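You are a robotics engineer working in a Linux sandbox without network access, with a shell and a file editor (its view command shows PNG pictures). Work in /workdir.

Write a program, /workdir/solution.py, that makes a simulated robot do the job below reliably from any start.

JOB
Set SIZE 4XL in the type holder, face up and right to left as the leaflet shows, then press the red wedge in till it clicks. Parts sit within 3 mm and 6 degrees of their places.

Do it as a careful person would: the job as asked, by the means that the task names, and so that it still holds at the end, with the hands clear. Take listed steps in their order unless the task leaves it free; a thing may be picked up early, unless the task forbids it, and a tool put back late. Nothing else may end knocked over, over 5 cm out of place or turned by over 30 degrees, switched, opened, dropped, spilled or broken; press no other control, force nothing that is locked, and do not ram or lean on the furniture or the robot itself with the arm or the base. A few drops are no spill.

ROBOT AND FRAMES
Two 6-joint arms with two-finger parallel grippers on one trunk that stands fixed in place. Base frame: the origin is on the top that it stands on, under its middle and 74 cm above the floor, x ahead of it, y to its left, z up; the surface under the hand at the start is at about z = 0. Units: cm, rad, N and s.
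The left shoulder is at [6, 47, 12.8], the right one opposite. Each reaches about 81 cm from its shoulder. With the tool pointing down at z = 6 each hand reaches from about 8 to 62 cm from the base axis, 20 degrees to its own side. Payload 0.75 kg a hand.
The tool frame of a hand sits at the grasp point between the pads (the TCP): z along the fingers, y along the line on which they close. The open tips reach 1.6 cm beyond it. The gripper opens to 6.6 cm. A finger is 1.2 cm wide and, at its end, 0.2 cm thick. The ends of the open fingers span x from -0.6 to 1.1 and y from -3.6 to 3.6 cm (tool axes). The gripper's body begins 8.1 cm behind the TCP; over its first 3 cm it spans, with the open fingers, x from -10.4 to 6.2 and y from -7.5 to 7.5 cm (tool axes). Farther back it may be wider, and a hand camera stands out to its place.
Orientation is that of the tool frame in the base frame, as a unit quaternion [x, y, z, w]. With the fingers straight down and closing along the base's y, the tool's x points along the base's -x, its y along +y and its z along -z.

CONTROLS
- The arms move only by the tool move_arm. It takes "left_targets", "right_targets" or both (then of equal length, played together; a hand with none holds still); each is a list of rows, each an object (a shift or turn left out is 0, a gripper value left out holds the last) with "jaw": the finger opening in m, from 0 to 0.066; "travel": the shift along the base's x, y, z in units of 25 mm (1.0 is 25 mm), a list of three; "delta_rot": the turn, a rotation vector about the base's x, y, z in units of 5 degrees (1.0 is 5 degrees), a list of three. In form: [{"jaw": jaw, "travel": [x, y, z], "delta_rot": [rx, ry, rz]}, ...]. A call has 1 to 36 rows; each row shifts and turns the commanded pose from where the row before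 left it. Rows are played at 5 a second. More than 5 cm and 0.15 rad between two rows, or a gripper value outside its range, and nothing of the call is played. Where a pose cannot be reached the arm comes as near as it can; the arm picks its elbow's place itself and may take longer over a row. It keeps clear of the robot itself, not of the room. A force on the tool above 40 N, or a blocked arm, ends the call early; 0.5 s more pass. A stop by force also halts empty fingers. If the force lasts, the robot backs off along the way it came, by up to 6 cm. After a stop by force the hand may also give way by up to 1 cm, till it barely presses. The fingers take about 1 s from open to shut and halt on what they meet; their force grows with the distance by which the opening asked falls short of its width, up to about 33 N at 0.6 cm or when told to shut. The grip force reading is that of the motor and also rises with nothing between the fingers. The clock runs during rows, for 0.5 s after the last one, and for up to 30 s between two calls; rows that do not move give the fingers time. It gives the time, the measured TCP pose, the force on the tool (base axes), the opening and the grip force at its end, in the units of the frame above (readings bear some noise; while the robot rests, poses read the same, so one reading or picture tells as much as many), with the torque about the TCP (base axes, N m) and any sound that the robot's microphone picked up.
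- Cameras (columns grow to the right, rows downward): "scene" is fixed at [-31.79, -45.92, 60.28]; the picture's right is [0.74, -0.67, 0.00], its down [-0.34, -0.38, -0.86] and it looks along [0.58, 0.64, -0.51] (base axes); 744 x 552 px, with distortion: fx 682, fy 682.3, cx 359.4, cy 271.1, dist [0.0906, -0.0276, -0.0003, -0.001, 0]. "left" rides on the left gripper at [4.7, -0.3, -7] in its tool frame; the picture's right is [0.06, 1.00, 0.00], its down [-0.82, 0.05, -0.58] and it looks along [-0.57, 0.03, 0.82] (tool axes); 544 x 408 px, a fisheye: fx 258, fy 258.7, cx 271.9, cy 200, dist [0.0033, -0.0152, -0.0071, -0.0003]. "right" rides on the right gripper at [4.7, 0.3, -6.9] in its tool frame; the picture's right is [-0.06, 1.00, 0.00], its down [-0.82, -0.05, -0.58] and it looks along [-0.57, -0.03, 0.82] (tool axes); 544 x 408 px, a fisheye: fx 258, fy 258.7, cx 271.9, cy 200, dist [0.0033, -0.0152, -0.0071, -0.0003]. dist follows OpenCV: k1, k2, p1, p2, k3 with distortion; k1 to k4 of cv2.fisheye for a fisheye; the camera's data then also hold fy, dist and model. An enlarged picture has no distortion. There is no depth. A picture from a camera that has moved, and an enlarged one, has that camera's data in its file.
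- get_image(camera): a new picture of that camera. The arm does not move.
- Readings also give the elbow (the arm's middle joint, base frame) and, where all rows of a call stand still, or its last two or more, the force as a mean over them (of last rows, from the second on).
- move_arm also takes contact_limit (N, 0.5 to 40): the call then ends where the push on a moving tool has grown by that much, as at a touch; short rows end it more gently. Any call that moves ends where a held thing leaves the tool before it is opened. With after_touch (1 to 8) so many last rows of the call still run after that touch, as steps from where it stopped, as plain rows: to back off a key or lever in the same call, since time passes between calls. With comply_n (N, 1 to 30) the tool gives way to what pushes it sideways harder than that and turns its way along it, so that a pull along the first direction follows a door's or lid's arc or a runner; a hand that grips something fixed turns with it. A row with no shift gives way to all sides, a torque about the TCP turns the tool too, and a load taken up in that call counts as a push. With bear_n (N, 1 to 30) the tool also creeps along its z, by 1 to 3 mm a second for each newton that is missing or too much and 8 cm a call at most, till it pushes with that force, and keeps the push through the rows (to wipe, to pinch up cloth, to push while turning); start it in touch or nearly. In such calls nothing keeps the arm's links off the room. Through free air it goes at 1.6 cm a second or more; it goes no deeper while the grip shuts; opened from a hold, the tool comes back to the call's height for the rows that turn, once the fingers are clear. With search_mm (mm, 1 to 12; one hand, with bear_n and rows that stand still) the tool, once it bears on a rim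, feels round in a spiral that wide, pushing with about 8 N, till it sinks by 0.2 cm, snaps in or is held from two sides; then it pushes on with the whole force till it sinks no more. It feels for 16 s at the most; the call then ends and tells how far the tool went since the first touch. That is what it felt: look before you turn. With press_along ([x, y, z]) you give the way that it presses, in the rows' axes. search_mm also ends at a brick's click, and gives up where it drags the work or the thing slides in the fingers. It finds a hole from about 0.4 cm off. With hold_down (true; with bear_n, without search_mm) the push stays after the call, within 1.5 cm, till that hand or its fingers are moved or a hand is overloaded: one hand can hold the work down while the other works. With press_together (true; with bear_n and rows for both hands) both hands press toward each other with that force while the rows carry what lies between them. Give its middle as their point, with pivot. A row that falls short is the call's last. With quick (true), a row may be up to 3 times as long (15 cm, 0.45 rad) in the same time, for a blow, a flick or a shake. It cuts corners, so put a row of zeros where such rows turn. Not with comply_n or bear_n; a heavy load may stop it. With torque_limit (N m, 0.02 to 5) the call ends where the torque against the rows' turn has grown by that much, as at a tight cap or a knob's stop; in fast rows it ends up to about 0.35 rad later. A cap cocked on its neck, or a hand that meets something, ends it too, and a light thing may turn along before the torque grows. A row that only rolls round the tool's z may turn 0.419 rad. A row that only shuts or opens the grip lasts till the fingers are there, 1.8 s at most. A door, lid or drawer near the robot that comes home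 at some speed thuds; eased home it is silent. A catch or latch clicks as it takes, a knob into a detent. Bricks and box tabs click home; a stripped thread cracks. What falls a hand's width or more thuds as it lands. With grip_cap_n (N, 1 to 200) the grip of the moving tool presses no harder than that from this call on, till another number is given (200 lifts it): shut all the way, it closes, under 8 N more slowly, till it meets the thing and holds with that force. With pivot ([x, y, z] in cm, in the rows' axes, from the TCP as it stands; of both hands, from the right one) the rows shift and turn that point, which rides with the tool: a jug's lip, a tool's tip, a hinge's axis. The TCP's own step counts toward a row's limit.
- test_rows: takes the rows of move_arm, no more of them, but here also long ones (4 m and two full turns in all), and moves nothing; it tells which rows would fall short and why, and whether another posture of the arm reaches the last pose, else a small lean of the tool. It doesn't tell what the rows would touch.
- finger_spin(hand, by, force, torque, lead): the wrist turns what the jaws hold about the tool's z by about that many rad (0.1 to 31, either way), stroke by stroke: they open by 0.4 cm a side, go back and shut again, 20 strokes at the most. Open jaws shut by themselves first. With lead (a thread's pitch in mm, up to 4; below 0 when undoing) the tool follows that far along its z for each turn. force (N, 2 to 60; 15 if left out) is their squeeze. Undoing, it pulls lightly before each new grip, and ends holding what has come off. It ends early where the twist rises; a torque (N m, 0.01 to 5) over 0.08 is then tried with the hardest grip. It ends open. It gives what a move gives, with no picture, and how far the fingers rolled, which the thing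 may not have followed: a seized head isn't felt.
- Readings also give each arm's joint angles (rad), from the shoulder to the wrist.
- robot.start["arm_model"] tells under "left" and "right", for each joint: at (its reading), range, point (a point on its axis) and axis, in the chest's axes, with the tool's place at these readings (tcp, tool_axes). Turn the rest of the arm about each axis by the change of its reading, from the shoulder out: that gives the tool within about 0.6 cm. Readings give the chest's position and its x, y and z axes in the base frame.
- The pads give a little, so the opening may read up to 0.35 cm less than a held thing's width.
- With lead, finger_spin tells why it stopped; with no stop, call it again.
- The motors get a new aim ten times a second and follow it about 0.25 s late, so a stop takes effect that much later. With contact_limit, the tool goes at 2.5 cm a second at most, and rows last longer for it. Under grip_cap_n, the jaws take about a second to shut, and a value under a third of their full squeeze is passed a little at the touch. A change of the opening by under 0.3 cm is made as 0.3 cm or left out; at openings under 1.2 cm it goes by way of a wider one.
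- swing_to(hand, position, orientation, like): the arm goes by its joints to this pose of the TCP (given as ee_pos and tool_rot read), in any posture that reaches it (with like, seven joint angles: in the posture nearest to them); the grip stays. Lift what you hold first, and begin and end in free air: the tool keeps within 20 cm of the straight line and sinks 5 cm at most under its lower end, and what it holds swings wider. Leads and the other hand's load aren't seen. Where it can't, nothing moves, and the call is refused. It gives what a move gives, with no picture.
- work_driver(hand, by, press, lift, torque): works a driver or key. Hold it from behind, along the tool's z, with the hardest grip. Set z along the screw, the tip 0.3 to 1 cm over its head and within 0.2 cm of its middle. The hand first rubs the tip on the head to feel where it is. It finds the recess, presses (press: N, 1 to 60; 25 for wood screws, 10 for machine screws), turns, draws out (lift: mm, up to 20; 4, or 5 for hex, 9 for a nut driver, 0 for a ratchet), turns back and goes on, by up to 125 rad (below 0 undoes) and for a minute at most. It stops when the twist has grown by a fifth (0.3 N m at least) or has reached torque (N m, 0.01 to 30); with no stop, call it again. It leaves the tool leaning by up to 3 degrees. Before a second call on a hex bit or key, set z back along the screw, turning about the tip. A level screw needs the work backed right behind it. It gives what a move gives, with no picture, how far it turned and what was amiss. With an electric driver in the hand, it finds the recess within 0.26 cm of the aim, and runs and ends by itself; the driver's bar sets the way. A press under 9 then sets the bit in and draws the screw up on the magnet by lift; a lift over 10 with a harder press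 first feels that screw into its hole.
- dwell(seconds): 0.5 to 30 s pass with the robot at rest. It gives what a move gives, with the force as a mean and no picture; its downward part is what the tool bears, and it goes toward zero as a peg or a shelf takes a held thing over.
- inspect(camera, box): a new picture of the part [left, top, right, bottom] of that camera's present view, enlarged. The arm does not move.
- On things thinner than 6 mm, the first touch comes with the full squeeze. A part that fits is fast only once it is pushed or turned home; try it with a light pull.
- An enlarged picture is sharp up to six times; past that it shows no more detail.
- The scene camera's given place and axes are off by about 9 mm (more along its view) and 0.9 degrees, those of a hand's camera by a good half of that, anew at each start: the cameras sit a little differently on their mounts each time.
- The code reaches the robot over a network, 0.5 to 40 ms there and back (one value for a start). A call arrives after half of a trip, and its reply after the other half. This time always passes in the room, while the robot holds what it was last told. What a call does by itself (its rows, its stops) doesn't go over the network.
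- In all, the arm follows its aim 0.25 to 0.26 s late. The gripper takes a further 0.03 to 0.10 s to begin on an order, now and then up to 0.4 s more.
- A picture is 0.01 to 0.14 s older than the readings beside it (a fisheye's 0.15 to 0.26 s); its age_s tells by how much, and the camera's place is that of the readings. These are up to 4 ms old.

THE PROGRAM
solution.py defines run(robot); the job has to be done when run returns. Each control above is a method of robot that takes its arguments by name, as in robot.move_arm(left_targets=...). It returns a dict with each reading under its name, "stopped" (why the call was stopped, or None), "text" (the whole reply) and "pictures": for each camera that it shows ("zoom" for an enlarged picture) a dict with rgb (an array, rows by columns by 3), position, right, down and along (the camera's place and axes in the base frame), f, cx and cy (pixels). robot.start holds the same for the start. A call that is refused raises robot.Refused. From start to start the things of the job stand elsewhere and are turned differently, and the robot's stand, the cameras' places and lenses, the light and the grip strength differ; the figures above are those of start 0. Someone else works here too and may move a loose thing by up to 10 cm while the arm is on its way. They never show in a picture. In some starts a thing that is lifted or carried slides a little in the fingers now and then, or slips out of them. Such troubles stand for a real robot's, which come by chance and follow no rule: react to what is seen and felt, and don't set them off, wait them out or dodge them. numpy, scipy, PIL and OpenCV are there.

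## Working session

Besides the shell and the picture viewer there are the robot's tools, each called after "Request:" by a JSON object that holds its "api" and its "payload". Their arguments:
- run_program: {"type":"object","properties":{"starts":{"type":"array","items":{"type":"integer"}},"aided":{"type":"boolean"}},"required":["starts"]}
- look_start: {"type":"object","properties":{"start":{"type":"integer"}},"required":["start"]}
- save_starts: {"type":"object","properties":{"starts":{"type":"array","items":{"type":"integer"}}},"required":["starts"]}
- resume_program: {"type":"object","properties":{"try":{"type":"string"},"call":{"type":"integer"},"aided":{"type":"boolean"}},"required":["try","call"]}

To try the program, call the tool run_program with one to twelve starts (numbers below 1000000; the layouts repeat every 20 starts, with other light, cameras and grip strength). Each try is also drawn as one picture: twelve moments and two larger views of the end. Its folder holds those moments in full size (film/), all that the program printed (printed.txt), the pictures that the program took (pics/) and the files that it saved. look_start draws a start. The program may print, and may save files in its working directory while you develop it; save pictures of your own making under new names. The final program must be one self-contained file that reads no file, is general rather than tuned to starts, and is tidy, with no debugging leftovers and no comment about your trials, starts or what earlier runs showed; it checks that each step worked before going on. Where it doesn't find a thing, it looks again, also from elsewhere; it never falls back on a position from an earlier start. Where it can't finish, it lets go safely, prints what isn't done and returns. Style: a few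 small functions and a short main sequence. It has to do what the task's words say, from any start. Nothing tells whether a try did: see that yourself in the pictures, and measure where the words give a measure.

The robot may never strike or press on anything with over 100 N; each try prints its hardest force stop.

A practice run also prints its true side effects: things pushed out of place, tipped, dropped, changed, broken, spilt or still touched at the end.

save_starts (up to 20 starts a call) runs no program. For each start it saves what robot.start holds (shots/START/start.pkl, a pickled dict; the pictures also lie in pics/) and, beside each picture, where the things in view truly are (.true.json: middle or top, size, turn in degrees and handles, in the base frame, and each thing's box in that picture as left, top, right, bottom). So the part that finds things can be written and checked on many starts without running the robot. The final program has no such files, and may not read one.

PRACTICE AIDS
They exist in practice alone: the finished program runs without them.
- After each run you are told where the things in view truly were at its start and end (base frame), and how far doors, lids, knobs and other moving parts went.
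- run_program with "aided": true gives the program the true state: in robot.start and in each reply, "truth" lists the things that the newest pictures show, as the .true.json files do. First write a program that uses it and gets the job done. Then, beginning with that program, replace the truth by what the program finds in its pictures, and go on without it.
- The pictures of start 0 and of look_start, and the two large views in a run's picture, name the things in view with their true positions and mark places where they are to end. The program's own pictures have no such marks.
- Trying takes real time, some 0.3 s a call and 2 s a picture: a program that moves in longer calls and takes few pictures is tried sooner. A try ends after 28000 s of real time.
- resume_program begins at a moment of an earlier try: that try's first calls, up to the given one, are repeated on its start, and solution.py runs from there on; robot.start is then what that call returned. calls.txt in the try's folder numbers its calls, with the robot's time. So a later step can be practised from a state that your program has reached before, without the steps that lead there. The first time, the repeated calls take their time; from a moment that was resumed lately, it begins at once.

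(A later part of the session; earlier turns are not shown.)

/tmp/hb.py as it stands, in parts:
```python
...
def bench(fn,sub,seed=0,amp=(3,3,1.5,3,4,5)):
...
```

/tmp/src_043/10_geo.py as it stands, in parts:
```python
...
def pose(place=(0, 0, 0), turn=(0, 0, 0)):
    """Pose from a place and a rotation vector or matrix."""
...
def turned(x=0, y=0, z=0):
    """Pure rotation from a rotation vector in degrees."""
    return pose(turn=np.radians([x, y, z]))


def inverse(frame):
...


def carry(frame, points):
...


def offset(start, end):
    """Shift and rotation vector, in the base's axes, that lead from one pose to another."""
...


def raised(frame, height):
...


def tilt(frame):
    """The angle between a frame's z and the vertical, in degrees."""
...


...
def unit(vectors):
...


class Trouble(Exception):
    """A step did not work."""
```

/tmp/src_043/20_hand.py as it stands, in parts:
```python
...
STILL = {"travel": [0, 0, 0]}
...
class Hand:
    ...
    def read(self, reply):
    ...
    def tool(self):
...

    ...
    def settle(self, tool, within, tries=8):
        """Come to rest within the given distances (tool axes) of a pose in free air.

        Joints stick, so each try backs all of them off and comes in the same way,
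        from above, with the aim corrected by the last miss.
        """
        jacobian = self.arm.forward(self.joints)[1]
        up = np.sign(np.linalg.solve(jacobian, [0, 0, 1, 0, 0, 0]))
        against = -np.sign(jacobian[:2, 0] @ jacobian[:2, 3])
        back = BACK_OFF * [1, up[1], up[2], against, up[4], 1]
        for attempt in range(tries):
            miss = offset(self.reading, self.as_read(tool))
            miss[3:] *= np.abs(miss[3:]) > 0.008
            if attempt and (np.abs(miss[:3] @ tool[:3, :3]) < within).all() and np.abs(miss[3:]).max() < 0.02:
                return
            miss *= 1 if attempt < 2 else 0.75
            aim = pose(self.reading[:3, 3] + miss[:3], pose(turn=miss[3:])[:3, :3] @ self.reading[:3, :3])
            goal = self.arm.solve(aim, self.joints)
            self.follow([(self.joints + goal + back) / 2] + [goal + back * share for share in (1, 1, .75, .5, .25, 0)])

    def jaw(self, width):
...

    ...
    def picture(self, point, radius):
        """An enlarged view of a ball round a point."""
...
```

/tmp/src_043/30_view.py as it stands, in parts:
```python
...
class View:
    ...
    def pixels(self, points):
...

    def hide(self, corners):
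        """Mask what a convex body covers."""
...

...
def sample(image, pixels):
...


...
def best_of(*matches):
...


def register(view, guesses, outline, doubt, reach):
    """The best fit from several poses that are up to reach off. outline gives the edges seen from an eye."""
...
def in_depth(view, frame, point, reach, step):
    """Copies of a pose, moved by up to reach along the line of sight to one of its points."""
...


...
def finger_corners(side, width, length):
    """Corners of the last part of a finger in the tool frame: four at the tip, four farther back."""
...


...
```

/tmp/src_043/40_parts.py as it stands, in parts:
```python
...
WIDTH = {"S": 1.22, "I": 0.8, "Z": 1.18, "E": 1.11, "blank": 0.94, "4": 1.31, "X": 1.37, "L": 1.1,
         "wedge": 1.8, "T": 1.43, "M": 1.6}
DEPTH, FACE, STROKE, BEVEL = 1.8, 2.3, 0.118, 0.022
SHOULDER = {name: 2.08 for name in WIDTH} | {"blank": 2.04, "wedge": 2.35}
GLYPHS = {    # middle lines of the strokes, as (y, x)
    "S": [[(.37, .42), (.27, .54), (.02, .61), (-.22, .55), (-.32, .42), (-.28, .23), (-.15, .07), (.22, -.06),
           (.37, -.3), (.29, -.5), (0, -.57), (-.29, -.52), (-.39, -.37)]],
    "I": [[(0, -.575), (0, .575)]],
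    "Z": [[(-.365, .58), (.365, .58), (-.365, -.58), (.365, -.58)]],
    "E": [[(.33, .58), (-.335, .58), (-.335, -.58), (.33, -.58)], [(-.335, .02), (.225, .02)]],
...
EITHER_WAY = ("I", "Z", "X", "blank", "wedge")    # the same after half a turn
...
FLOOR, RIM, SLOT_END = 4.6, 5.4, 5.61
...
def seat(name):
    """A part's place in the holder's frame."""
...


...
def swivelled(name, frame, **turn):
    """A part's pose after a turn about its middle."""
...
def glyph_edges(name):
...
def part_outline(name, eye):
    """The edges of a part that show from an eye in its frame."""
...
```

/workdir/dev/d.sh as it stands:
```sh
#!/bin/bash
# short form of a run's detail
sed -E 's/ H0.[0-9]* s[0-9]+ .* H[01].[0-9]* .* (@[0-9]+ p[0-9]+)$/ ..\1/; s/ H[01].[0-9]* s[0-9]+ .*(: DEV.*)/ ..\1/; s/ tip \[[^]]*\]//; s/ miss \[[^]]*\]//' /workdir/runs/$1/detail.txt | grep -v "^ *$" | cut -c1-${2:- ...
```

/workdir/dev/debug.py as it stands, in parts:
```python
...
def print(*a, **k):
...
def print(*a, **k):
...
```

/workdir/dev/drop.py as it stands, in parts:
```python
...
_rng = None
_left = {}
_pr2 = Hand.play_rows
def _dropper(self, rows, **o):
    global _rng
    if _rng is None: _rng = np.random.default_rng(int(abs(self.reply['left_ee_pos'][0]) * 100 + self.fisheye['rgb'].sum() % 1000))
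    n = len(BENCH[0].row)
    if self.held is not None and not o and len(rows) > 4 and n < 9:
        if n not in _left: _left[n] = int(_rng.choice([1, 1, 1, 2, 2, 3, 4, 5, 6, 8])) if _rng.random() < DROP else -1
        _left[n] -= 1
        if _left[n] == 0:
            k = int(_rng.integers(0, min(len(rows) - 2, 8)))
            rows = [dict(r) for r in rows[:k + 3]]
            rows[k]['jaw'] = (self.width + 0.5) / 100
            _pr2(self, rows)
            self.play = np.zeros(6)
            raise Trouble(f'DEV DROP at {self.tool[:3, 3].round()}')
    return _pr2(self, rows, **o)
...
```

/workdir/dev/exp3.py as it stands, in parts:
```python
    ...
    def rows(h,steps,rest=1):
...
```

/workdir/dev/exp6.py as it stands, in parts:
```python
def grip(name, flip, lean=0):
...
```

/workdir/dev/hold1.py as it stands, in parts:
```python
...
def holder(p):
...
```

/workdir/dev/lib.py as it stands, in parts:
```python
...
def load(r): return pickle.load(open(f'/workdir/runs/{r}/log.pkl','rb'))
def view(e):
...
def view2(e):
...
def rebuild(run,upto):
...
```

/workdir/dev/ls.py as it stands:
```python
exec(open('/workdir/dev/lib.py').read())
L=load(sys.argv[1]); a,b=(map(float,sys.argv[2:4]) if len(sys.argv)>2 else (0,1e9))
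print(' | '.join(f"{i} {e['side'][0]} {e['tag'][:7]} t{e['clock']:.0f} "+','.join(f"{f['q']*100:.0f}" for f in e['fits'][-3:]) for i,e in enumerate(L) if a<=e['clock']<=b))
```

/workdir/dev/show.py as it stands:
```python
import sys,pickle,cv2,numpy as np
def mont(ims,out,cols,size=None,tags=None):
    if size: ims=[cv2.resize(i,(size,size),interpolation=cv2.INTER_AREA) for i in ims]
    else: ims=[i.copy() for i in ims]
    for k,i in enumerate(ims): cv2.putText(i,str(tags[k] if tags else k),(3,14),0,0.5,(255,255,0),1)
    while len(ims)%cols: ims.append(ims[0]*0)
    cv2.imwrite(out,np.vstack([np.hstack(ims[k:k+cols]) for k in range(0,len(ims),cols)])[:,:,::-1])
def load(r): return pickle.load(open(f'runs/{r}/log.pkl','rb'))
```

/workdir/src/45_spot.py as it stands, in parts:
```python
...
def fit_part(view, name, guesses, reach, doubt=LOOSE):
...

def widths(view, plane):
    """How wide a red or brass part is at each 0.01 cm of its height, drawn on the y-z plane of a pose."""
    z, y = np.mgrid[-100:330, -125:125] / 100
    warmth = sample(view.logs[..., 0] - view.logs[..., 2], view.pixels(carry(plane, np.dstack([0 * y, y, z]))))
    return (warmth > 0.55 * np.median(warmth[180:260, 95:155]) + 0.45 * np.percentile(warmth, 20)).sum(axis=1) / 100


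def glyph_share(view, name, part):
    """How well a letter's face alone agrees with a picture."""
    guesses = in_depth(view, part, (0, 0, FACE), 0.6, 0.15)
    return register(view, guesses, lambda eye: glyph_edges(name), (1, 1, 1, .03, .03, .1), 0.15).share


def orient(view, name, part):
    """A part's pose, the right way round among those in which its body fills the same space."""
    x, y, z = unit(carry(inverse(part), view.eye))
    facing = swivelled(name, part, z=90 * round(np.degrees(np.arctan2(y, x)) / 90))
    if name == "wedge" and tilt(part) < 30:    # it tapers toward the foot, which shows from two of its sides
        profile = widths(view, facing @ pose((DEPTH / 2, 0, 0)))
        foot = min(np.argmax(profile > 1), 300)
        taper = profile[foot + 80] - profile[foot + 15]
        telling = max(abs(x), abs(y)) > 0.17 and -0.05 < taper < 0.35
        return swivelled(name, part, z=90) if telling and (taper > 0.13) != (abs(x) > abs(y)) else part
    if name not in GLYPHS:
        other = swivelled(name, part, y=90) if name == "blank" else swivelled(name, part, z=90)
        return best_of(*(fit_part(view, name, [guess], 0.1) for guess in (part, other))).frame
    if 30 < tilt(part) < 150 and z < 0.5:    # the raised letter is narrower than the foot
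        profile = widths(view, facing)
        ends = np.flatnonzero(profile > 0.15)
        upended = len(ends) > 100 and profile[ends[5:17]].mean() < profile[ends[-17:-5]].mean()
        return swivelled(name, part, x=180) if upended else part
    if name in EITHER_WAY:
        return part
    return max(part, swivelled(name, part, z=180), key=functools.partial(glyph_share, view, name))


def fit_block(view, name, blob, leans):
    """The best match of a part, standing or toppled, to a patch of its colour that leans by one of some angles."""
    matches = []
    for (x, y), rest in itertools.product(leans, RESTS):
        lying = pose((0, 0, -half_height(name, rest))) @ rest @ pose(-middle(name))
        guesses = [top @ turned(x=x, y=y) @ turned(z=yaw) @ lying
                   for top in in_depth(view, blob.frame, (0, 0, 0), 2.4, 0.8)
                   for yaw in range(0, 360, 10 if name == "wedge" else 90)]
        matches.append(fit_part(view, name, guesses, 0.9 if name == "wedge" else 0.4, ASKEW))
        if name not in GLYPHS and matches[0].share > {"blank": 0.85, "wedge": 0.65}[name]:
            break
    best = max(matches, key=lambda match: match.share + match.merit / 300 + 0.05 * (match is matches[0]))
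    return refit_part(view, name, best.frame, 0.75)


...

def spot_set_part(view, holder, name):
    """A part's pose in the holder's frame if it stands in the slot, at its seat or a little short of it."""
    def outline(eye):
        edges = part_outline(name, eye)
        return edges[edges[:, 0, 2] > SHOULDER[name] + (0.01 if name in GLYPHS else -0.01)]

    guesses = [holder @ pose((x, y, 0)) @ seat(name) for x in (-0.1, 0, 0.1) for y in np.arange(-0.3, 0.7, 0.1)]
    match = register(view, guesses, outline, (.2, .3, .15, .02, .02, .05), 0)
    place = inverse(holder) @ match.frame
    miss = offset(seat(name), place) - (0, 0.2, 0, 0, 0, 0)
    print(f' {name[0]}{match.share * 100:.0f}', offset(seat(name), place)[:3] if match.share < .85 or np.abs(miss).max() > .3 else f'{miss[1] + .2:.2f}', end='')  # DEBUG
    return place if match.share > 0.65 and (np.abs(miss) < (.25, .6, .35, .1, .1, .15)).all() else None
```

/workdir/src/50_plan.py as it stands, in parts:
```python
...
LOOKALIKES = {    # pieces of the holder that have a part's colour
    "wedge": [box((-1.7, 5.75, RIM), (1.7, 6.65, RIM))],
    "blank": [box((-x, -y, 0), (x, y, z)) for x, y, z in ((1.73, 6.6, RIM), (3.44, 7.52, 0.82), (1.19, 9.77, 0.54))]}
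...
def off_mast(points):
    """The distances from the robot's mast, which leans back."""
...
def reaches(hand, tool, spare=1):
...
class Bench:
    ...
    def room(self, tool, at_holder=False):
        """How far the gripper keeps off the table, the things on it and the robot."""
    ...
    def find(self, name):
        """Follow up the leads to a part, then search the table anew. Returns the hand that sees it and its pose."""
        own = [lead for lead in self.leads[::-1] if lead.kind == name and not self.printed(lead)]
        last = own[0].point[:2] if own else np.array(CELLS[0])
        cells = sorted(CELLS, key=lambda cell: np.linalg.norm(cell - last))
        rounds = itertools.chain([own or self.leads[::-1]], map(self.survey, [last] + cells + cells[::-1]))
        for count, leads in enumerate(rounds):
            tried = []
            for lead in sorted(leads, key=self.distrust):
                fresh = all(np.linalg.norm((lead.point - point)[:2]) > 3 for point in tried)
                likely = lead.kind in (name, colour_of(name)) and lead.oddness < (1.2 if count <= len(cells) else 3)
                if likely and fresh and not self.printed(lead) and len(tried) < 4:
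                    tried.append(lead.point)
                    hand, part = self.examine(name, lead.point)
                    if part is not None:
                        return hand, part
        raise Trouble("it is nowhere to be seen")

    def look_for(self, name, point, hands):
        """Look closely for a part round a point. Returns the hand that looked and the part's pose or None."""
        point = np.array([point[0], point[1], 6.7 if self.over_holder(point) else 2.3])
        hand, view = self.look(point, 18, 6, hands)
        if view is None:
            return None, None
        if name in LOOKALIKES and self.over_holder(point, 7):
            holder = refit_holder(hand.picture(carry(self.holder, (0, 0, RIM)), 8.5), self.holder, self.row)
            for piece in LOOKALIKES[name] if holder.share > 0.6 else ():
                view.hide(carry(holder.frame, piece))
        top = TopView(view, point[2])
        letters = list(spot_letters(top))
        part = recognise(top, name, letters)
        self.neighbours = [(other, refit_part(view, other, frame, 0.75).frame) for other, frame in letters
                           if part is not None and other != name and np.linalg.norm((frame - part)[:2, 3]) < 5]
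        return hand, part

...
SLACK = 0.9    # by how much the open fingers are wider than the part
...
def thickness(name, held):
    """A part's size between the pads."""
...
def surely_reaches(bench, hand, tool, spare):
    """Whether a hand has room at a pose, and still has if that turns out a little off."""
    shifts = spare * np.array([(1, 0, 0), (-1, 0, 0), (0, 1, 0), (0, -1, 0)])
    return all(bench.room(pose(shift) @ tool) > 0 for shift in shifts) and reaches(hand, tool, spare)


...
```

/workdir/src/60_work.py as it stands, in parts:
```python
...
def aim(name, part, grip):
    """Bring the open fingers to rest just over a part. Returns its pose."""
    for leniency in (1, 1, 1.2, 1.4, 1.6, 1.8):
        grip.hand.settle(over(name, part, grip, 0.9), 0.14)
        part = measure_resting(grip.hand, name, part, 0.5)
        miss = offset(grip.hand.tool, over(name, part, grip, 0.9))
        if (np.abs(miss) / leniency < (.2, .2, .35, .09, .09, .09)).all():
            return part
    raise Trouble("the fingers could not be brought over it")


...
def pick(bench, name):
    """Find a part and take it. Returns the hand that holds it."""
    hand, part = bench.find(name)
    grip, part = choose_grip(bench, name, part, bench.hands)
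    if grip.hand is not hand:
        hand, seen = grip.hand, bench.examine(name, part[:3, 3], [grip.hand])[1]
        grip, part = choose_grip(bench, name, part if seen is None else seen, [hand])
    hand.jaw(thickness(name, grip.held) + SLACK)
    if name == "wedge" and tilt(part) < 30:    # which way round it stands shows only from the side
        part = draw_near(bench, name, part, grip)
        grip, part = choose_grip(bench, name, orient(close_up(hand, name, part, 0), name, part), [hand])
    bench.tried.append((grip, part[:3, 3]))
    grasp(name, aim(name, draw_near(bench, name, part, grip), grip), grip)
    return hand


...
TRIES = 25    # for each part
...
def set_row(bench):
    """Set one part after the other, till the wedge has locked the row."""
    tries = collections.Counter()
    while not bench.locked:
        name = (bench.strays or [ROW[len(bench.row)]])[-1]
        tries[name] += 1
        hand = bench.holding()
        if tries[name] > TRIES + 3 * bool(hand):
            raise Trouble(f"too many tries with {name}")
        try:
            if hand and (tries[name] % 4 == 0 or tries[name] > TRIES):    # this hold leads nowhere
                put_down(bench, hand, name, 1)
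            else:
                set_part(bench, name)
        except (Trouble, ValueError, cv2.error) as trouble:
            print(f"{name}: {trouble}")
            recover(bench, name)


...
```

```bash
cd /workdir; export OMP_NUM_THREADS=1; cat > /tmp/e.py <<'E'
def sub(f,a,b):
    s=open(f).read(); assert s.count(a)==1,(f,a,s.count(a)); open(f,'w').write(s.replace(a,b))
f='src/45_spot.py'
s=open(f).read()
i=s.index('def widths('); j=s.index('def fit_block(')
s=s[:i]+'''def widths(view, plane):
    """How wide a red or brass part is at each 0.01 cm of its height, drawn on the y-z plane of a pose."""
    z, y = np.mgrid[-100:330, -125:125] / 100
    warmth = sample(view.logs[..., 0] - view.logs[..., 2], view.pixels(carry(plane, np.dstack([0 * y, y, z]))))
    return (warmth > 0.55 * np.median(warmth[180:260, 95:155]) + 0.45 * np.percentile(warmth, 20)).sum(axis=1) / 100


def extent(view, plane, length, breadth):
    """The measured length of a bright rectangle that lies along the x of a pose."""
    x, y = np.meshgrid(np.arange(-150, 151) / 200 * length, np.linspace(-0.3, 0.3, 15) * breadth)
    steps = np.gradient(sample(view.logs, view.pixels(carry(plane, np.dstack([x, y, 0 * x])))).mean(axis=(0, 2)))
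    return (215 + np.argmin(steps[215:]) - np.argmax(steps[:85])) / 200 * length


def glyph_share(view, name, part):
    """How well a letter's face alone agrees with a picture."""
    guesses = in_depth(view, part, (0, 0, FACE), 0.6, 0.15)
    return register(view, guesses, lambda eye: glyph_edges(name), (1, 1, 1, .03, .03, .1), 0.15).share


def orient(view, name, part):
    """A part's pose, the right way round among those in which its body fills about the same space."""
    x, y, z = unit(carry(inverse(part), view.eye))
    facing = swivelled(name, part, z=90 * round(np.degrees(np.arctan2(y, x)) / 90))
    if name == "wedge" and tilt(part) < 30:    # it tapers toward the foot, which shows from two of its sides
        profile = widths(view, facing @ pose((DEPTH / 2, 0, 0)))
        foot = min(np.argmax(profile > 1), 300)
        taper = profile[foot + 80] - profile[foot + 15]
        telling = max(abs(x), abs(y)) > 0.17 and -0.05 < taper < 0.35
        return swivelled(name, part, z=90) if telling and (taper > 0.13) != (abs(x) > abs(y)) else part
    if name == "blank" and abs(part[2, 1]) < 0.5:    # its upper side is longer when it lies on its back
        part = min((swivelled(name, part, y=angle) for angle in range(0, 360, 90)), key=tilt)
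        top = part @ pose((0, 0, SHOULDER[name]))
        aspect = extent(view, top, DEPTH, WIDTH[name]) / extent(view, top @ turned(z=90), WIDTH[name], DEPTH)
        return swivelled(name, part, y=90) if aspect > 2.1 else part
    if name not in GLYPHS:
        other = swivelled(name, part, y=90) if name == "blank" else swivelled(name, part, z=90)
        return best_of(*(fit_part(view, name, [guess], 0.1) for guess in (part, other))).frame
    if 30 < tilt(part) < 150 and z < 0.5:    # the raised letter is narrower than the foot
        profile = widths(view, facing)
        ends = np.flatnonzero(profile > 0.15)
        upended = len(ends) > 100 and profile[ends[5:17]].mean() < profile[ends[-17:-5]].mean()
        return swivelled(name, part, x=180) if upended else part
    if name in EITHER_WAY:
        return part
    return max(part, swivelled(name, part, z=180), key=functools.partial(glyph_share, view, name))


'''+s[j:]
i=s.index('def spot_set_part(')
s=s[:i]+'''def spot_in_slot(view, holder, name, short):
    """The match, by its top, of a part that stands in the slot up to so far short of its seat."""
    def outline(eye):
        edges = part_outline(name, eye)
        return edges[edges[:, 0, 2] > SHOULDER[name] + (0.01 if name in GLYPHS else -0.01)]

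    guesses = [holder @ pose((x, y, 0)) @ seat(name) for x in (-0.1, 0, 0.1) for y in np.arange(-0.3, short, 0.1)]
    return register(view, guesses, outline, (.2, .3, .15, .02, .02, .05), 0)


def spot_set_part(view, holder, name):
    """A part's pose in the holder's frame if it stands at its seat or a little short of it."""
    match = spot_in_slot(view, holder, name, 0.7)
    place = inverse(holder) @ match.frame
    miss = offset(seat(name), place) - (0, 0.2, 0, 0, 0, 0)
    print(f' {name[0]}{match.share * 100:.0f}', offset(seat(name), place)[:3] if match.share < .85 or np.abs(miss).max() > .3 else f'{miss[1] + .2:.2f}', end='')  # DEBUG
    return place if match.share > 0.65 and (np.abs(miss) < (.25, .6, .35, .1, .1, .15)).all() else None
'''
open(f,'w').write(s)

f='src/50_plan.py'
sub(f,'''            for piece in LOOKALIKES[name] if holder.share > 0.6 else ():
''','''            inside = spot_in_slot(view, holder.frame, name, SLOT_END - seat(name)[1, 3])
            if name == "blank" and inside.share > 0.85:
                return hand, inside.frame
            for piece in LOOKALIKES[name] if holder.share > 0.6 else ():
''')
sub(f,'''raise Trouble("it is nowhere to be seen")''','''raise Missing("it is nowhere to be seen")''')
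sub(f,'''    shifts = spare * np.array([(1, 0, 0), (-1, 0, 0), (0, 1, 0), (0, -1, 0)])
    return all(bench.room(pose(shift) @ tool) > 0 for shift in shifts) and reaches(hand, tool, spare)
''','''    wrist = carry(tool, (0, 0, -19))
    forearm = wrist + np.outer((0.1, 0.2, 0.3), (6 - wrist[0], 47 * hand.sign - wrist[1], 30))
    shifts = spare * np.array([(1, 0, 0), (-1, 0, 0), (0, 1, 0), (0, -1, 0)])
    roomy = off_mast(forearm).min() > 9 + spare and all(bench.room(pose(shift) @ tool) > 0 for shift in shifts)
    return roomy and reaches(hand, tool, spare)
''')
sub('src/10_geo.py','''    """A step did not work."""
''','''    """A step did not work."""


class Missing(Trouble):
    """A search of the whole table has found nothing."""
''')
sub('src/20_hand.py','''                return
            miss *= 1 if attempt < 2 else 0.75
''','''                return
            if attempt > 2 and np.linalg.norm(miss[:3]) > 0.6:
                raise Trouble("something is in the hand's way")
            miss *= 1 if attempt < 2 else 0.75
''')
f='src/60_work.py'
sub(f,'''    hand.jaw(thickness(name, grip.held) + SLACK)
    if name == "wedge" and''','''    hand.jaw(thickness(name, grip.held) + 2.4)    # wide enough not to hide it
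    if name == "wedge" and''')
sub(f,'''    for leniency in (1, 1, 1.2''','''    grip.hand.jaw(thickness(name, grip.held) + SLACK)
    for leniency in (1, 1, 1.2''')
sub(f,'''            print(f"{name}: {trouble}")
''','''            print(f"{name}: {trouble}")
            tries[name] += TRIES // 4 * isinstance(trouble, Missing)
''')
f='dev/drop.py'
sub(f,'[1, 1, 1, 2, 2, 3, 4, 5, 6, 8]','[1, 1, 2, 2, 2]')
sub(f,'''            _pr2(self, rows)
''','''            if _rng.random() < 0.3: _left[n] = int(_rng.choice([1, 2]))
            _pr2(self, rows)
''')
sub(f,'k = int(_rng.integers(0, min(len(rows) - 2, 8)))','k = int(_rng.integers(0, 3)) + 2 * (self.tool[2, 3] < 4.5 and len(rows) < 8)')
sub(f,'rows = [dict(r) for r in rows[:k + 3]]','rows = [dict(r) for r in (rows + [STILL] * 3)[:k + 3]]')
sub(f,'len(rows) > 4 and','len(rows) > 3 and')
E
python /tmp/e.py; awk 'length>120 && !/# DEBUG/ {print FILENAME": "FNR}' src/*.py
cat > /tmp/t7.py <<'E'
exec(open('/workdir/dev/lib.py').read())
print([round(tilt(orient(view2(e),'blank',f))) for tag,e,f,q in pickle.load(open('/tmp/B.pkl','rb')) if not(abs(q[0]-q[1])<3 and q[0]>90 or tag=='38s35:92')])
import os
for d in sorted(glob.glob('/workdir/runs/03[189]*_start*')+glob.glob('/workdir/runs/04[34]*')):
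    run=os.path.basename(d); L=load(run); out=[]
    for i,e in enumerate(L[:400]):
        if len(e['row'])==4 and e['tag']=='examine' and L[i-1]['tag']=='examine' and L[i-1]['clock']==e['clock'] and e['fits'] and len(e['fits'][0]['edges'])>200:
            H=max(e['fits'],key=lambda f:f['q'])
            v=view2(L[i-1]); v.shown[:]=1
            for s in (1,-1): v.hide(carry(e['tool'],finger_corners(s,e['width'],5)))
            m=spot_in_slot(v,H['frame'],'blank',SLOT_END-seat('blank')[1,3]); out.append('%d:%.0f y%.1f'%(i,m.share*100,(inverse(H['frame'])@m.frame)[1,3]))
    if out: print(run,*out)
for run,i in (('043_start46',213),('044_start65',60),('044_start65',62)):
    b,L=rebuild(run,i); e=L[i]; t=raised(e['tool'],-6); w=carry(t,(0,0,-19)); print(off_mast(w+np.outer((0.1, 0.2, 0.3), (6 - w[0], -47 - w[1], 30))))
E
python /tmp/t7.py;  for s in 2 3 4; do python /tmp/t3.py $s; done | tr '|' '\n' | awk '{n=gsub(/[lr][0-9]\.[0-9]/,"&"); c[n]++; if (n>5 || /room|reach/) print} END {for (k in c) print k, c[k]}'
```

```text
[5, 2, 1, 3, 4, 2, 1, 1, 5, 3, 6, 3, 2, 6, 2, 6, 2, 1, 1, 5, 8, 2, 1, 2, 0, 1, 1, 1, 1, 2, 1, 6, 1, 6, 2, 2, 9, 1, 4, 1, 2]
031_start4 66:0 y-0.8
031_start7 76:64 y5.7 78:0 y-1.0 81:0 y-1.0 85:0 y-1.0 88:0 y-1.0 91:64 y-0.7 93:0 y-1.0
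038_start20 73:0 y-1.0 80:65 y-0.5 82:0 y-0.9
038_start35 92:0 y-1.0
039_start43 82:0 y-1.0
039_start44 90:0 y-1.0
043_start45 209:67 y5.4
043_start47 74:0 y-1.0
044_start53 218:0 y-0.6 229:100 y0.2 232:16 y-1.0 235:50 y5.5 239:0 y-1.0 244:32 y2.4 264:41 y5.6 267:37 y2.4 272:23 y-1.2 275:0 y-1.0 278:52 y5.5 280:100 y5.6 283:9 y-1.1 286:49 y5.5 290:0 y-1.0 295:65 y1.6 315:49 y5.6 318:82 y1.5 323:0 y-1.0 326:0 y-1.0 329:51 y5.5 331:100 y5.6 334:36 y-1.1 337:49 y5.5 340:0 y-1.0 343:0 y-1.0 348:73 y1.5 368:49 y5.6 371:57 y2.4 376:10 y-1.1 379:0 y-1.0 382:48 y5.5 384:100 y0.2 387:23 y-1.0 390:52 y5.5 394:0 y-1.0 399:34 y2.4
[ 7.43  9.26 13.4 ]
[ 7.72  8.3  12.13]
[ 8.53  9.2  12.93]
039_start41 S: r3.0 r3.0 r2.0 r2.0 l2.0 l1.0 l0.0 (8s) 
 Z: l3.0 l3.0 l2.0 l2.0 r2.0 r1.1 r0.0 (9s) 
 X: l3.0 l3.0 l3.0 l2.0 l1.0 l0.0 (1s) 
1 2
2 41
3 40
4 8
5 2
6 1
7 2
```

```bash
cd /workdir; python - <<'E'
f='src/50_plan.py'
s=open(f).read()
a='''            inside = spot_in_slot(view, holder.frame, name, SLOT_END - seat(name)[1, 3])
            if name == "blank" and inside.share > 0.85:
'''
assert a in s
s=s.replace(a,'''            if name == "blank" and (inside := spot_in_slot(view, holder.frame, name, 4.5)).share > 0.85:
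''')
open(f,'w').write(s)
E
cat src/*.py dev/debug.py dev/drop.py > solution.py; python -m py_compile solution.py && echo ok
```

```text
ok
```

Request:
{"api": "run_program", "payload": {"starts": [54,55,56,57,58,59]}}

```text
start 54: the program ran to its end; ended at 1026 s after 653 calls; force stops 1, the hardest at 48 N; side effects: none; picture: runs/045_start54/film.png
truly, at the start (base frame, cm): letter s type middle [32.3, -29.1, 1.2], turned -3.0 degrees; letter i type middle [42.4, 22.0, 1.2], turned -161.0 degrees; letter z type middle [15.0, -11.8, 1.2], turned 90.0 degrees; letter e type middle [42.4, 30.3, 1.2], turned -1.0 degrees; blank type middle [32.6, 29.3, 2.2], turned -72.0 degrees; figure four type middle [39.3, -19.2, 2.4], turned 74.0 degrees; letter x type middle [25.8, 33.3, 1.2], turned 46.0 degrees; letter l type middle [28.3, -18.1, 1.2], turned -3.0 degrees; locking wedge middle [12.9, 11.4, 2.0], turned -117.0 degrees; letter t type middle [40.5, -15.2, 2.4], turned -106.0 degrees; sample label middle [39.0, 4.0, 0.1], turned -87.0 degrees; type stick middle [23.0, -17.5, 0.9], turned -90.0 degrees; letter m type middle [23.0, 25.5, 2.4], turned -90.0 degrees; type stick middle [39.3, -19.2, 0.9], turned -106.0 degrees; type stick middle [23.0, 25.5, 0.9], turned -90.0 degrees; type stick middle [32.6, 29.3, 0.9], turned -72.0 degrees
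truly, at the end (base frame, cm): letter s type middle [28.5, -0.9, 5.8], turned -90.0 degrees; letter i type middle [28.5, 0.1, 5.8], turned 90.0 degrees; letter z type middle [28.5, 1.1, 5.8], turned 90.0 degrees; letter e type middle [28.5, 2.2, 5.8], turned -90.0 degrees; blank type middle [28.5, 3.3, 5.6], turned 90.0 degrees; figure four type middle [28.5, 4.4, 5.8], turned -90.0 degrees; letter x type middle [28.5, 5.8, 5.8], turned -90.0 degrees; letter l type middle [28.5, 7.0, 5.8], turned -90.0 degrees; locking wedge middle [28.5, 8.6, 6.6], turned 90.0 degrees; letter m type middle [23.0, 25.5, 2.4], turned -90.0 degrees; type stick middle [23.0, 25.5, 0.9], turned -90.0 degrees; lower die middle [32.0, -45.3, 3.7], turned -90.0 degrees; type stick middle [32.5, 29.3, 0.9], turned -72.0 degrees; press ram middle [32.0, -49.8, 5.8], turned -90.0 degrees; edge guide middle [22.2, -48.0, 1.0], turned 0.0 degrees; type stick middle [23.0, -17.5, 0.9], turned -90.0 degrees
S: DEV DROP at [ 32. -29.  15.] @124 p23
I: stopped in row 8 (left hand): the force on the tool passed its limit at 48 N (the readied one @221 p38
E: DEV DROP at [41. 31.  6.] @383 p67
E: DEV DROP at [42. 31.  6.] @412 p72
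E: DEV DROP at [41. 31.  6.] @449 p77
4: DEV DROP at [ 39. -19.  15.] @672 p117
4: it is not where it was @692 p121
The row is set and the wedge has clicked. @1026 p177

start 55: the program ran to its end; ended at 834 s after 553 calls; force stops 0; side effects: none; picture: runs/045_start55/film.png
truly, at the start (base frame, cm): letter s type middle [22.6, -27.7, 1.2], turned 59.0 degrees; letter i type middle [32.8, 18.6, 1.2], turned -115.0 degrees; letter z type middle [16.7, -13.5, 1.2], turned -13.0 degrees; letter e type middle [20.6, 32.2, 1.2], turned -172.0 degrees; blank type middle [31.4, 23.5, 1.0], turned -16.0 degrees; figure four type middle [36.0, -19.9, 1.2], turned -106.0 degrees; letter x type middle [10.5, 27.8, 1.2], turned 156.0 degrees; letter l type middle [6.2, -17.9, 2.5], turned 97.0 degrees; locking wedge middle [9.5, 11.8, 2.0], turned 64.0 degrees; type leaflet middle [48.5, 8.2, 13.3], turned -90.0 degrees; type stick middle [27.5, 20.5, 0.9], turned -90.0 degrees; letter t type middle [27.5, -18.3, 2.4], turned -90.0 degrees; sample label middle [34.0, -1.0, 0.1], turned -87.0 degrees; type stick middle [27.5, -22.5, 0.9], turned -90.0 degrees; letter m type middle [11.2, 22.0, 2.4], turned -117.0 degrees; type stick middle [11.2, 22.0, 0.9], turned -117.0 degrees
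truly, at the end (base frame, cm): letter s type middle [23.5, -5.9, 5.8], turned -90.0 degrees; letter i type middle [23.5, -4.9, 5.8], turned 90.0 degrees; letter z type middle [23.5, -3.9, 5.8], turned -90.0 degrees; letter e type middle [23.5, -2.7, 5.8], turned -90.0 degrees; blank type middle [23.5, -1.7, 5.6], turned -90.0 degrees; figure four type middle [23.5, -0.6, 5.8], turned -90.0 degrees; letter x type middle [23.5, 0.8, 5.8], turned 90.0 degrees; letter l type middle [23.5, 2.0, 5.8], turned -90.0 degrees; locking wedge middle [23.5, 3.7, 6.6], turned 90.0 degrees; lower die middle [27.0, -50.3, 3.7], turned -90.0 degrees; type stick middle [27.5, -22.5, 0.9], turned -90.0 degrees; letter m type middle [11.2, 22.0, 2.4], turned -117.0 degrees; type stick middle [27.5, 20.5, 0.9], turned -90.0 degrees; letter t type middle [27.5, -18.3, 2.4], turned -90.0 degrees; type stick middle [17.4, -20.5, 0.9], turned -123.0 degrees; press ram middle [27.0, -54.8, 5.8], turned -90.0 degrees
blank: DEV DROP at [31. 25.  6.] @404 p76
4: DEV DROP at [ 36. -20.  15.] @500 p96
X: DEV DROP at [12. 29. 14.] @583 p114
The row is set and the wedge has clicked. @834 p158

start 56: the program ran to its end; ended at 1690 s after 1079 calls; force stops 2, the hardest at 41 N; side effects: none; picture: runs/045_start56/film.png
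truly, at the start (base frame, cm): letter s type middle [28.8, -30.2, 1.2], turned 31.0 degrees; letter i type middle [34.5, 10.9, 1.2], turned 93.0 degrees; letter z type middle [14.9, -11.1, 1.2], turned 48.0 degrees; letter e type middle [28.1, 30.7, 1.2], turned -113.0 degrees; blank type middle [23.0, 19.9, 1.0], turned 83.0 degrees; figure four type middle [32.2, -22.2, 1.2], turned 173.0 degrees; letter x type middle [17.7, 28.6, 1.2], turned -13.0 degrees; letter l type middle [11.5, -25.0, 1.2], turned 110.0 degrees; locking wedge middle [14.9, 2.1, 2.0], turned -60.0 degrees; type leaflet middle [48.7, -9.9, 13.3], turned -92.0 degrees; type stick middle [32.3, 17.6, 0.9], turned -100.0 degrees; letter t type middle [27.5, -18.3, 2.4], turned -90.0 degrees; sample label middle [34.0, -1.0, 0.1], turned -87.0 degrees; letter m type middle [18.0, 20.5, 2.4], turned -90.0 degrees; type stick middle [27.5, -22.5, 0.9], turned -90.0 degrees; type stick middle [18.0, 20.5, 0.9], turned -90.0 degrees
truly, at the end (base frame, cm): letter s type middle [23.5, -5.9, 5.8], turned -90.0 degrees; letter i type middle [23.5, -4.9, 5.8], turned 90.0 degrees; letter z type middle [23.5, -3.9, 5.8], turned -90.0 degrees; letter e type middle [23.5, -2.7, 5.8], turned -90.0 degrees; blank type middle [23.5, -1.7, 5.6], turned -90.0 degrees; figure four type middle [23.5, -0.6, 5.8], turned -90.0 degrees; letter x type middle [23.5, 0.8, 5.8], turned -90.0 degrees; letter l type middle [23.5, 2.0, 5.8], turned -90.0 degrees; locking wedge middle [23.5, 3.7, 6.6], turned 90.0 degrees; letter m type middle [18.0, 20.5, 2.4], turned -90.0 degrees; type stick middle [18.0, -22.5, 0.9], turned -90.0 degrees; lower die middle [27.2, -50.3, 3.7], turned -79.0 degrees; type stick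 middle [27.6, -22.4, 0.9], turned -89.0 degrees; type stick middle [18.0, 20.5, 0.9], turned -90.0 degrees; letter t type middle [27.6, -18.2, 2.4], turned -89.0 degrees; press ram middle [27.1, -55.0, 5.8], turned -93.0 degrees
S: DEV DROP at [ 29. -30.  12.] @124 p23
I: DEV DROP at [35. 10. 12.] @229 p43
I: the fingers did not get down to it @256 p47
S: stopped in row 6 (right hand): the force on the tool passed its limit at 40 N (the readed one @572 p95
S: the fingers did not get down to it @599 p100
S: stopped in row 8 (right hand): the force on the tool passed its limit at 41 N (the readd one @622 p103
E: DEV DROP at [29. 31. 12.] @953 p163
4: DEV DROP at [ 32. -21.   6.] @1298 p220
L: DEV DROP at [ 11. -25.   6.] @1449 p249
wedge: DEV DROP at [14.  3. 15.] @1570 p273
The row is set and the wedge has clicked. @1690 p289

start 57: the program ran to its end; ended at 818 s after 545 calls; force stops 0; side effects: none; picture: runs/045_start57/film.png
truly, at the start (base frame, cm): letter s type middle [30.4, -20.0, 2.4], turned -96.0 degrees; letter i type middle [34.2, 12.0, 1.2], turned -155.0 degrees; letter z type middle [11.3, -19.2, 1.2], turned 46.0 degrees; letter e type middle [26.7, 30.1, 1.2], turned -39.0 degrees; blank type middle [32.1, 22.2, 1.0], turned 21.0 degrees; figure four type middle [30.8, -15.8, 2.4], turned 84.0 degrees; letter x type middle [1.2, 20.8, 1.2], turned 2.0 degrees; letter l type middle [9.4, -24.9, 1.2], turned -46.0 degrees; locking wedge middle [20.4, 15.2, 2.0], turned -48.0 degrees; letter t type middle [31.2, -11.6, 2.4], turned -96.0 degrees; sample label middle [34.0, -1.0, 0.1], turned -87.0 degrees; type leaflet middle [49.7, 6.9, 13.3], turned -90.0 degrees; type stick middle [30.8, -15.8, 0.9], turned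 -96.0 degrees; type stick middle [27.5, 20.5, 0.9], turned -90.0 degrees; type stick middle [18.0, -22.5, 0.9], turned -90.0 degrees; type stick middle [5.5, 16.7, 0.9], turned -77.0 degrees
truly, at the end (base frame, cm): letter s type middle [23.5, -5.9, 5.8], turned -90.0 degrees; letter i type middle [23.5, -4.9, 5.8], turned -90.0 degrees; letter z type middle [23.5, -3.9, 5.8], turned -90.0 degrees; letter e type middle [23.5, -2.7, 5.8], turned -90.0 degrees; blank type middle [23.5, -1.7, 5.6], turned -90.0 degrees; figure four type middle [23.5, -0.6, 5.8], turned -90.0 degrees; letter x type middle [23.5, 0.8, 5.8], turned 90.0 degrees; letter l type middle [23.5, 2.0, 5.8], turned -90.0 degrees; locking wedge middle [23.5, 3.7, 6.6], turned -90.0 degrees; type stick middle [18.0, -22.5, 0.9], turned -90.0 degrees; lower die middle [27.0, -50.3, 3.7], turned -90.0 degrees; type stick middle [27.5, 20.5, 0.9], turned -90.0 degrees; press ram middle [27.0, -54.8, 5.8], turned -90.0 degrees; type stick middle [30.8, -15.8, 0.9], turned -96.0 degrees; edge guide middle [17.2, -53.0, 1.0], turned 0.0 degrees; parts block middle [27.0, -54.8, 1.8], turned -90.0 degrees
X: DEV DROP at [ 1. 21. 15.] @511 p98
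X: DEV DROP at [ 1. 21.  6.] @532 p104
L: DEV DROP at [ 10. -25.   6.] @638 p121
L: DEV DROP at [ 10. -24.   6.] @668 p126
The row is set and the wedge has clicked. @818 p152

start 58: the program ran to its end; ended at 1387 s after 929 calls; force stops 0; side effects: none; picture: runs/045_start58/film.png
truly, at the start (base frame, cm): letter s type middle [28.8, -34.2, 1.2], turned 85.0 degrees; letter i type middle [32.7, 16.5, 1.2], turned 17.0 degrees; letter z type middle [16.1, -10.5, 1.2], turned -162.0 degrees; letter e type middle [33.9, 30.4, 1.2], turned 63.0 degrees; blank type middle [25.6, 23.7, 2.2], turned -92.0 degrees; figure four type middle [32.1, -22.9, 1.2], turned -63.0 degrees; letter x type middle [14.0, 30.0, 1.2], turned 54.0 degrees; letter l type middle [12.4, -21.0, 1.2], turned -173.0 degrees; locking wedge middle [8.4, 9.2, 2.0], turned -1.0 degrees; type leaflet middle [51.5, -10.5, 13.3], turned -89.0 degrees; type stick middle [25.6, 23.7, 0.9], turned -92.0 degrees; letter m type middle [18.0, 20.5, 2.4], turned -90.0 degrees; sample label middle [34.0, -1.0, 0.1], turned -87.0 degrees; letter t type middle [26.7, -22.7, 2.4], turned -94.0 degrees; type stick middle [18.0, 20.5, 0.9], turned -90.0 degrees; type stick middle [26.4, -26.9, 0.9], turned -94.0 degrees
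truly, at the end (base frame, cm): letter s type middle [23.5, -5.9, 5.8], turned -90.0 degrees; letter i type middle [23.5, -4.9, 5.8], turned -90.0 degrees; letter z type middle [23.5, -3.9, 5.8], turned 90.0 degrees; letter e type middle [23.5, -2.7, 5.8], turned -90.0 degrees; blank type middle [23.5, -1.7, 5.6], turned -90.0 degrees; figure four type middle [23.5, -0.6, 5.8], turned -90.0 degrees; letter x type middle [23.5, 0.8, 5.8], turned 90.0 degrees; letter l type middle [23.5, 2.1, 5.8], turned -91.0 degrees; locking wedge middle [23.5, 3.7, 6.6], turned -90.0 degrees; type stick middle [26.4, -26.9, 0.9], turned -94.0 degrees; letter t type middle [26.7, -22.7, 2.4], turned -94.0 degrees; letter m type middle [18.0, 20.5, 2.4], turned -90.0 degrees; type stick middle [25.4, 23.7, 0.9], turned -92.0 degrees; type stick middle [18.0, -22.5, 0.9], turned -90.0 degrees; lower die middle [27.0, -50.3, 3.7], turned -90.0 degrees; type stick middle [18.0, 20.5, 0.9], turned -90.0 degrees
I: DEV DROP at [32. 16.  6.] @184 p34
E: stopped in row 5 (left hand): the held thing left the tool; the commanded pose is now ted one @360 p66
4: DEV DROP at [ 32. -23.  12.] @699 p128
X: DEV DROP at [14. 30. 14.] @791 p148
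X: DEV DROP at [13. 31. 13.] @817 p154
X: DEV DROP at [12. 31.  6.] @849 p159
X: DEV DROP at [12. 31. 13.] @887 p165
X: DEV DROP at [12. 31.  6.] @924 p170
L: DEV DROP at [ 12. -21.  12.] @1145 p204
wedge: DEV DROP at [ 9.  9. 15.] @1258 p224
wedge: DEV DROP at [ 9. 10.  6.] @1296 p231
The row is set and the wedge has clicked. @1387 p245

start 59: the program ran to its end; ended at 1212 s after 809 calls; force stops 0; side effects: none; picture: runs/045_start59/film.png
truly, at the start (base frame, cm): letter s type middle [36.0, -32.5, 1.2], turned -86.0 degrees; letter i type middle [38.8, 10.0, 1.2], turned -46.0 degrees; letter z type middle [22.3, -15.7, 1.2], turned -2.0 degrees; letter e type middle [39.4, 21.4, 1.2], turned 96.0 degrees; blank type middle [36.3, 17.8, 1.0], turned 115.0 degrees; figure four type middle [38.1, -28.6, 1.2], turned -11.0 degrees; letter x type middle [30.2, 29.3, 1.2], turned 68.0 degrees; letter l type middle [26.9, -25.1, 1.2], turned -24.0 degrees; locking wedge middle [23.7, 3.8, 2.0], turned -126.0 degrees; type stick middle [32.5, 15.5, 0.9], turned -90.0 degrees; letter m type middle [23.0, 15.5, 2.4], turned -90.0 degrees; type stick middle [23.0, 15.5, 0.9], turned -90.0 degrees; letter t type middle [32.5, -23.3, 2.4], turned -90.0 degrees; sample label middle [39.0, -6.0, 0.1], turned -87.0 degrees; type leaflet middle [54.4, -3.8, 13.3], turned -89.0 degrees; type stick middle [32.5, -27.5, 0.9], turned -90.0 degrees
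truly, at the end (base frame, cm): letter s type middle [28.5, -10.9, 5.8], turned -90.0 degrees; letter i type middle [28.5, -9.9, 5.8], turned -90.0 degrees; letter z type middle [28.5, -8.9, 5.8], turned -90.0 degrees; letter e type middle [28.5, -7.8, 5.8], turned -90.0 degrees; blank type middle [28.5, -6.7, 5.6], turned 90.0 degrees; figure four type middle [28.5, -5.6, 5.8], turned -90.0 degrees; letter x type middle [28.5, -4.2, 5.8], turned -90.0 degrees; letter l type middle [28.5, -3.0, 5.8], turned -91.0 degrees; locking wedge middle [28.5, -1.4, 6.6], turned 90.0 degrees; type stick middle [23.0, -27.5, 0.9], turned -90.0 degrees; letter t type middle [32.7, -23.2, 2.4], turned -92.0 degrees; type stick middle [32.6, -27.4, 0.9], turned -92.0 degrees; letter m type middle [23.0, 15.5, 2.4], turned -90.0 degrees; type stick middle [23.0, 15.5, 0.9], turned -90.0 degrees; lower die middle [32.0, -55.3, 3.7], turned -90.0 degrees; type stick middle [33.5, 15.3, 0.9], turned -85.0 degrees
S: DEV DROP at [ 36. -32.   6.] @123 p22
I: DEV DROP at [39. 10. 12.] @221 p40
Z: DEV DROP at [ 23. -16.  14.] @310 p58
Z: DEV DROP at [ 22. -16.   6.] @334 p63
E: DEV DROP at [39. 21. 14.] @538 p99
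blank: the fingers did not get down to it @643 p118
blank: DEV DROP at [37. 18. 15.] @675 p124
blank: DEV DROP at [37. 17. 12.] @705 p130
4: DEV DROP at [ 38. -28.  15.] @843 p156
wedge: DEV DROP at [24.  4. 15.] @1085 p204
The row is set and the wedge has clicked. @1212 p225
```

```bash
cd /workdir; export OMP_NUM_THREADS=1; dev/d.sh 045_start56 90 | sed -n 1,22p; python dev/ls.py 045_start56 440 660 | sed 's/examine/ex/g; s/measure/m/g'; python dev/ls.py 045_start54 190 240| sed 's/examine/ex/g; s/measure/m/g'; cat > /tmp/t1.py <<'E'
exec(open('/workdir/dev/lib.py').read())
for run,I in (('045_start56',range(88,106)),('045_start54',range(34,41))):
  b,L=rebuild(run,I[0])
  for i in I:
    e=L[i]
    if not e['fits']: continue
    f=max(e['fits'][-2:],key=lambda f:f['q']); F=f['frame']
    print(i,e['side'][0],e['tag'][:9],F[:3,3].round(1),'t%.0f'%tilt(F),'tcp',e['tool'][:3,3].round(1),'tz',e['tool'][:3,2].round(2),'tx',e['tool'][:3,0].round(1),'room %.1f'%b.room(e['tool']))
E
python /tmp/t1.py
```

```text
S right steps 0 z [-0.   -0.01 -1.  ] cam 1.0S: DEV DROP at [ 29. -30.  12.] @124 p23
S right steps 0 z [ 0.  0. -1.] cam -1.0 ..@198 p37
I left steps 0 z [-0.    0.01 -1.  ] cam -1.0I: DEV DROP at [35. 10. 12.] @229 p43
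I: the fingers did not get down to it @256 p47
I left steps 0 z [-0.   -0.19 -0.98] cam 1.0 ..@362 p64
I right steps 0 z [ 0.    0.09 -1.  ] cam -1.0 put down @402 p72
S left steps 2.0 z [ 0.   -0.85  0.53] cam -1.0 put down @484 p82
S right steps 2.0 z [-0.   -0.98  0.2 ] cam -0.0 put down @556 p92
S: stopped in row 6 (right hand): the force on the tool passed its limit at 40 N (the read
S: the fingers did not get down to it @599 p100
S: stopped in row 8 (right hand): the force on the tool passed its limit at 41 N (the read
S right steps 2.0 z [ 0.17  0.98 -0.01] cam -0.0 put down @674 p111
S right steps 1.1111111111111112 z [-0.   -0.88 -0.47] cam 0.0 put down @732 p120
S right steps 0 z [ 0.  0. -1.] cam -1.0 ..@807 p133
I right steps 0 z [ 0.    0.17 -0.99] cam -1.0 ..@858 p145
Z right steps 0 z [ 0. -0. -1.] cam -1.0 ..@924 p157
E left steps 0 z [-0.01  0.   -1.  ] cam -1.0E: DEV DROP at [29. 31. 12.] @953 p163
E left steps 2.0 z [-0.   -0.91 -0.42] cam 0.0 put down @1015 p172
E right steps 2.0 z [ 0.   -0.95 -0.31] cam -0.0 put down @1076 p182
E right steps 1.0 z [ 0.   -0.81 -0.59] cam 1.0 put down @1131 p190
E left steps 0 z [-0.   -0.01 -1.  ] cam -1.0 ..@1204 p203
blank left steps 0 z [-0.   -0.03 -1.  ] cam -1.0 ..@1273 p215
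77 l m t446 60,59,74 | 78 l m t448 61,54,75 | 79 l m t452 4,51,61 | 80 l survey t460  | 81 l m t472 30,34,31 | 82 l ex t493 75,76,94 | 83 l ex t493  | 84 r ex t504 76,76,98 | 85 r ex t504  | 86 r m t514 95 | 87 r m t519 97 | 88 r m t521 96 | 89 r m t524 5,77 | 90 r survey t531  | 91 r m t542 90 | 92 r ex t561 74,78,98 | 93 r ex t561  | 94 r m t569 87 | 95 r ex t583 76,75,100 | 96 r ex t583  | 97 r m t590 88 | 98 r m t596 87 | 99 r m t598 89 | 100 r ex t610 78,79,100 | 101 r ex t610  | 102 r m t618 87 | 103 r ex t632 79,74,99 | 104 r ex t632  | 105 r m t638 95 | 106 r m t642 93 | 107 r m t644 91 | 108 r m t646 58,76 | 109 r survey t651  | 110 r m t660 66,66
35 l ex t203 95 | 36 l ex t203  | 37 l m t215 76,74,83 | 38 l ex t228 94 | 39 l ex t228  | 40 l m t240 100
88 r measure [13.3  8.9  0.3] t92 tcp [12.6  9.1  1.9] tz [-0.14  0.09 -0.99] tx [ 0.8 -0.6 -0.2] room 0.2
89 r measure_h [13.3  8.7  3.2] t92 tcp [12.8  9.1  4.4] tz [-0.15  0.08 -0.99] tx [ 0.8 -0.6 -0.2] room 2.7
91 r measure_h [ 29.8 -37.2   6.4] t91 tcp [ 29.8 -37.8   7.6] tz [-0.   -0.2  -0.98] tx [-0.   1.  -0.2] room 8.5
92 r examine [ 30.2 -38.6   0. ] t79 tcp [ 29.2 -38.7  12.6] tz [-0.01  0.   -1.  ] tx [ 0.5  0.9 -0. ] room 9.7
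94 r measure [ 29.6 -38.3  -0.7] t84 tcp [ 30.1 -40.4   5.5] tz [-0.02  0.49 -0.87] tx [0.  0.9 0.5] room 4.8
95 r examine [ 30.8 -38.3   0. ] t83 tcp [ 30.8 -40.4  12.6] tz [-0.01 -0.01 -1.  ] tx [-0.9  0.5  0. ] room 8.8
97 r measure [ 29.6 -38.2  -0.6] t87 tcp [ 30.5 -40.2   4.9] tz [ 0.    0.5  -0.86] tx [0.  0.9 0.5] room 4.0
98 r measure [ 29.5 -37.9  -0.6] t85 tcp [ 29.5 -40.1   2.4] tz [ 0.01  0.5  -0.87] tx [0.  0.9 0.5] room 1.6
99 r measure [ 29.5 -38.   -0.4] t83 tcp [ 29.5 -39.7   2.4] tz [ 0.01  0.51 -0.86] tx [0.  0.9 0.5] room 1.5
100 r examine [ 30.8 -40.4   0.1] t99 tcp [ 31.6 -40.1  12.5] tz [-0.01 -0.   -1.  ] tx [-0.9  0.5  0. ] room 8.1
102 r measure [ 29.6 -38.3  -0.5] t84 tcp [ 30.7 -40.    5.2] tz [ 0.06  0.52 -0.85] tx [-0.   0.9  0.5] room 3.9
103 r examine [ 30.9 -40.4   0.2] t99 tcp [ 31.6 -40.3  12.5] tz [-0.01 -0.01 -1.  ] tx [-0.9  0.5  0. ] room 8.0
105 r measure [ 30.6 -37.2   0.2] t82 tcp [ 31.  -39.5   5.6] tz [-0.09 -0.15 -0.98] tx [-1.   0.   0.1] room 3.1
34 r look_at_r [28.6 -1.4  4.5] t2 tcp [27.9  2.4 16.5] tz [ 0.01 -0.   -1.  ] tx [ 0.  1. -0.] room 11.6
35 l examine [42.5 21.9 -0.3] t3 tcp [43.9 22.3 13. ] tz [ 0.01 -0.   -1.  ] tx [-0.5 -0.9 -0. ] room 1.5
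37 l measure [40.9 21.5 -2.8] t2 tcp [41.9 22.   6.8] tz [ 0.16  0.07 -0.99] tx [0.9 0.4 0.2] room 2.8
38 l examine [42.5 21.4 -0.2] t2 tcp [41.9 21.2 12.8] tz [-0.  0. -1.] tx [ 0.9  0.5 -0. ] room 4.4
40 l measure [42.8 22.  -0.1] t3 tcp [41.5 21.2  6.8] tz [ 0.32  0.13 -0.94] tx [-0.9 -0.3 -0.3] room 3.3
```

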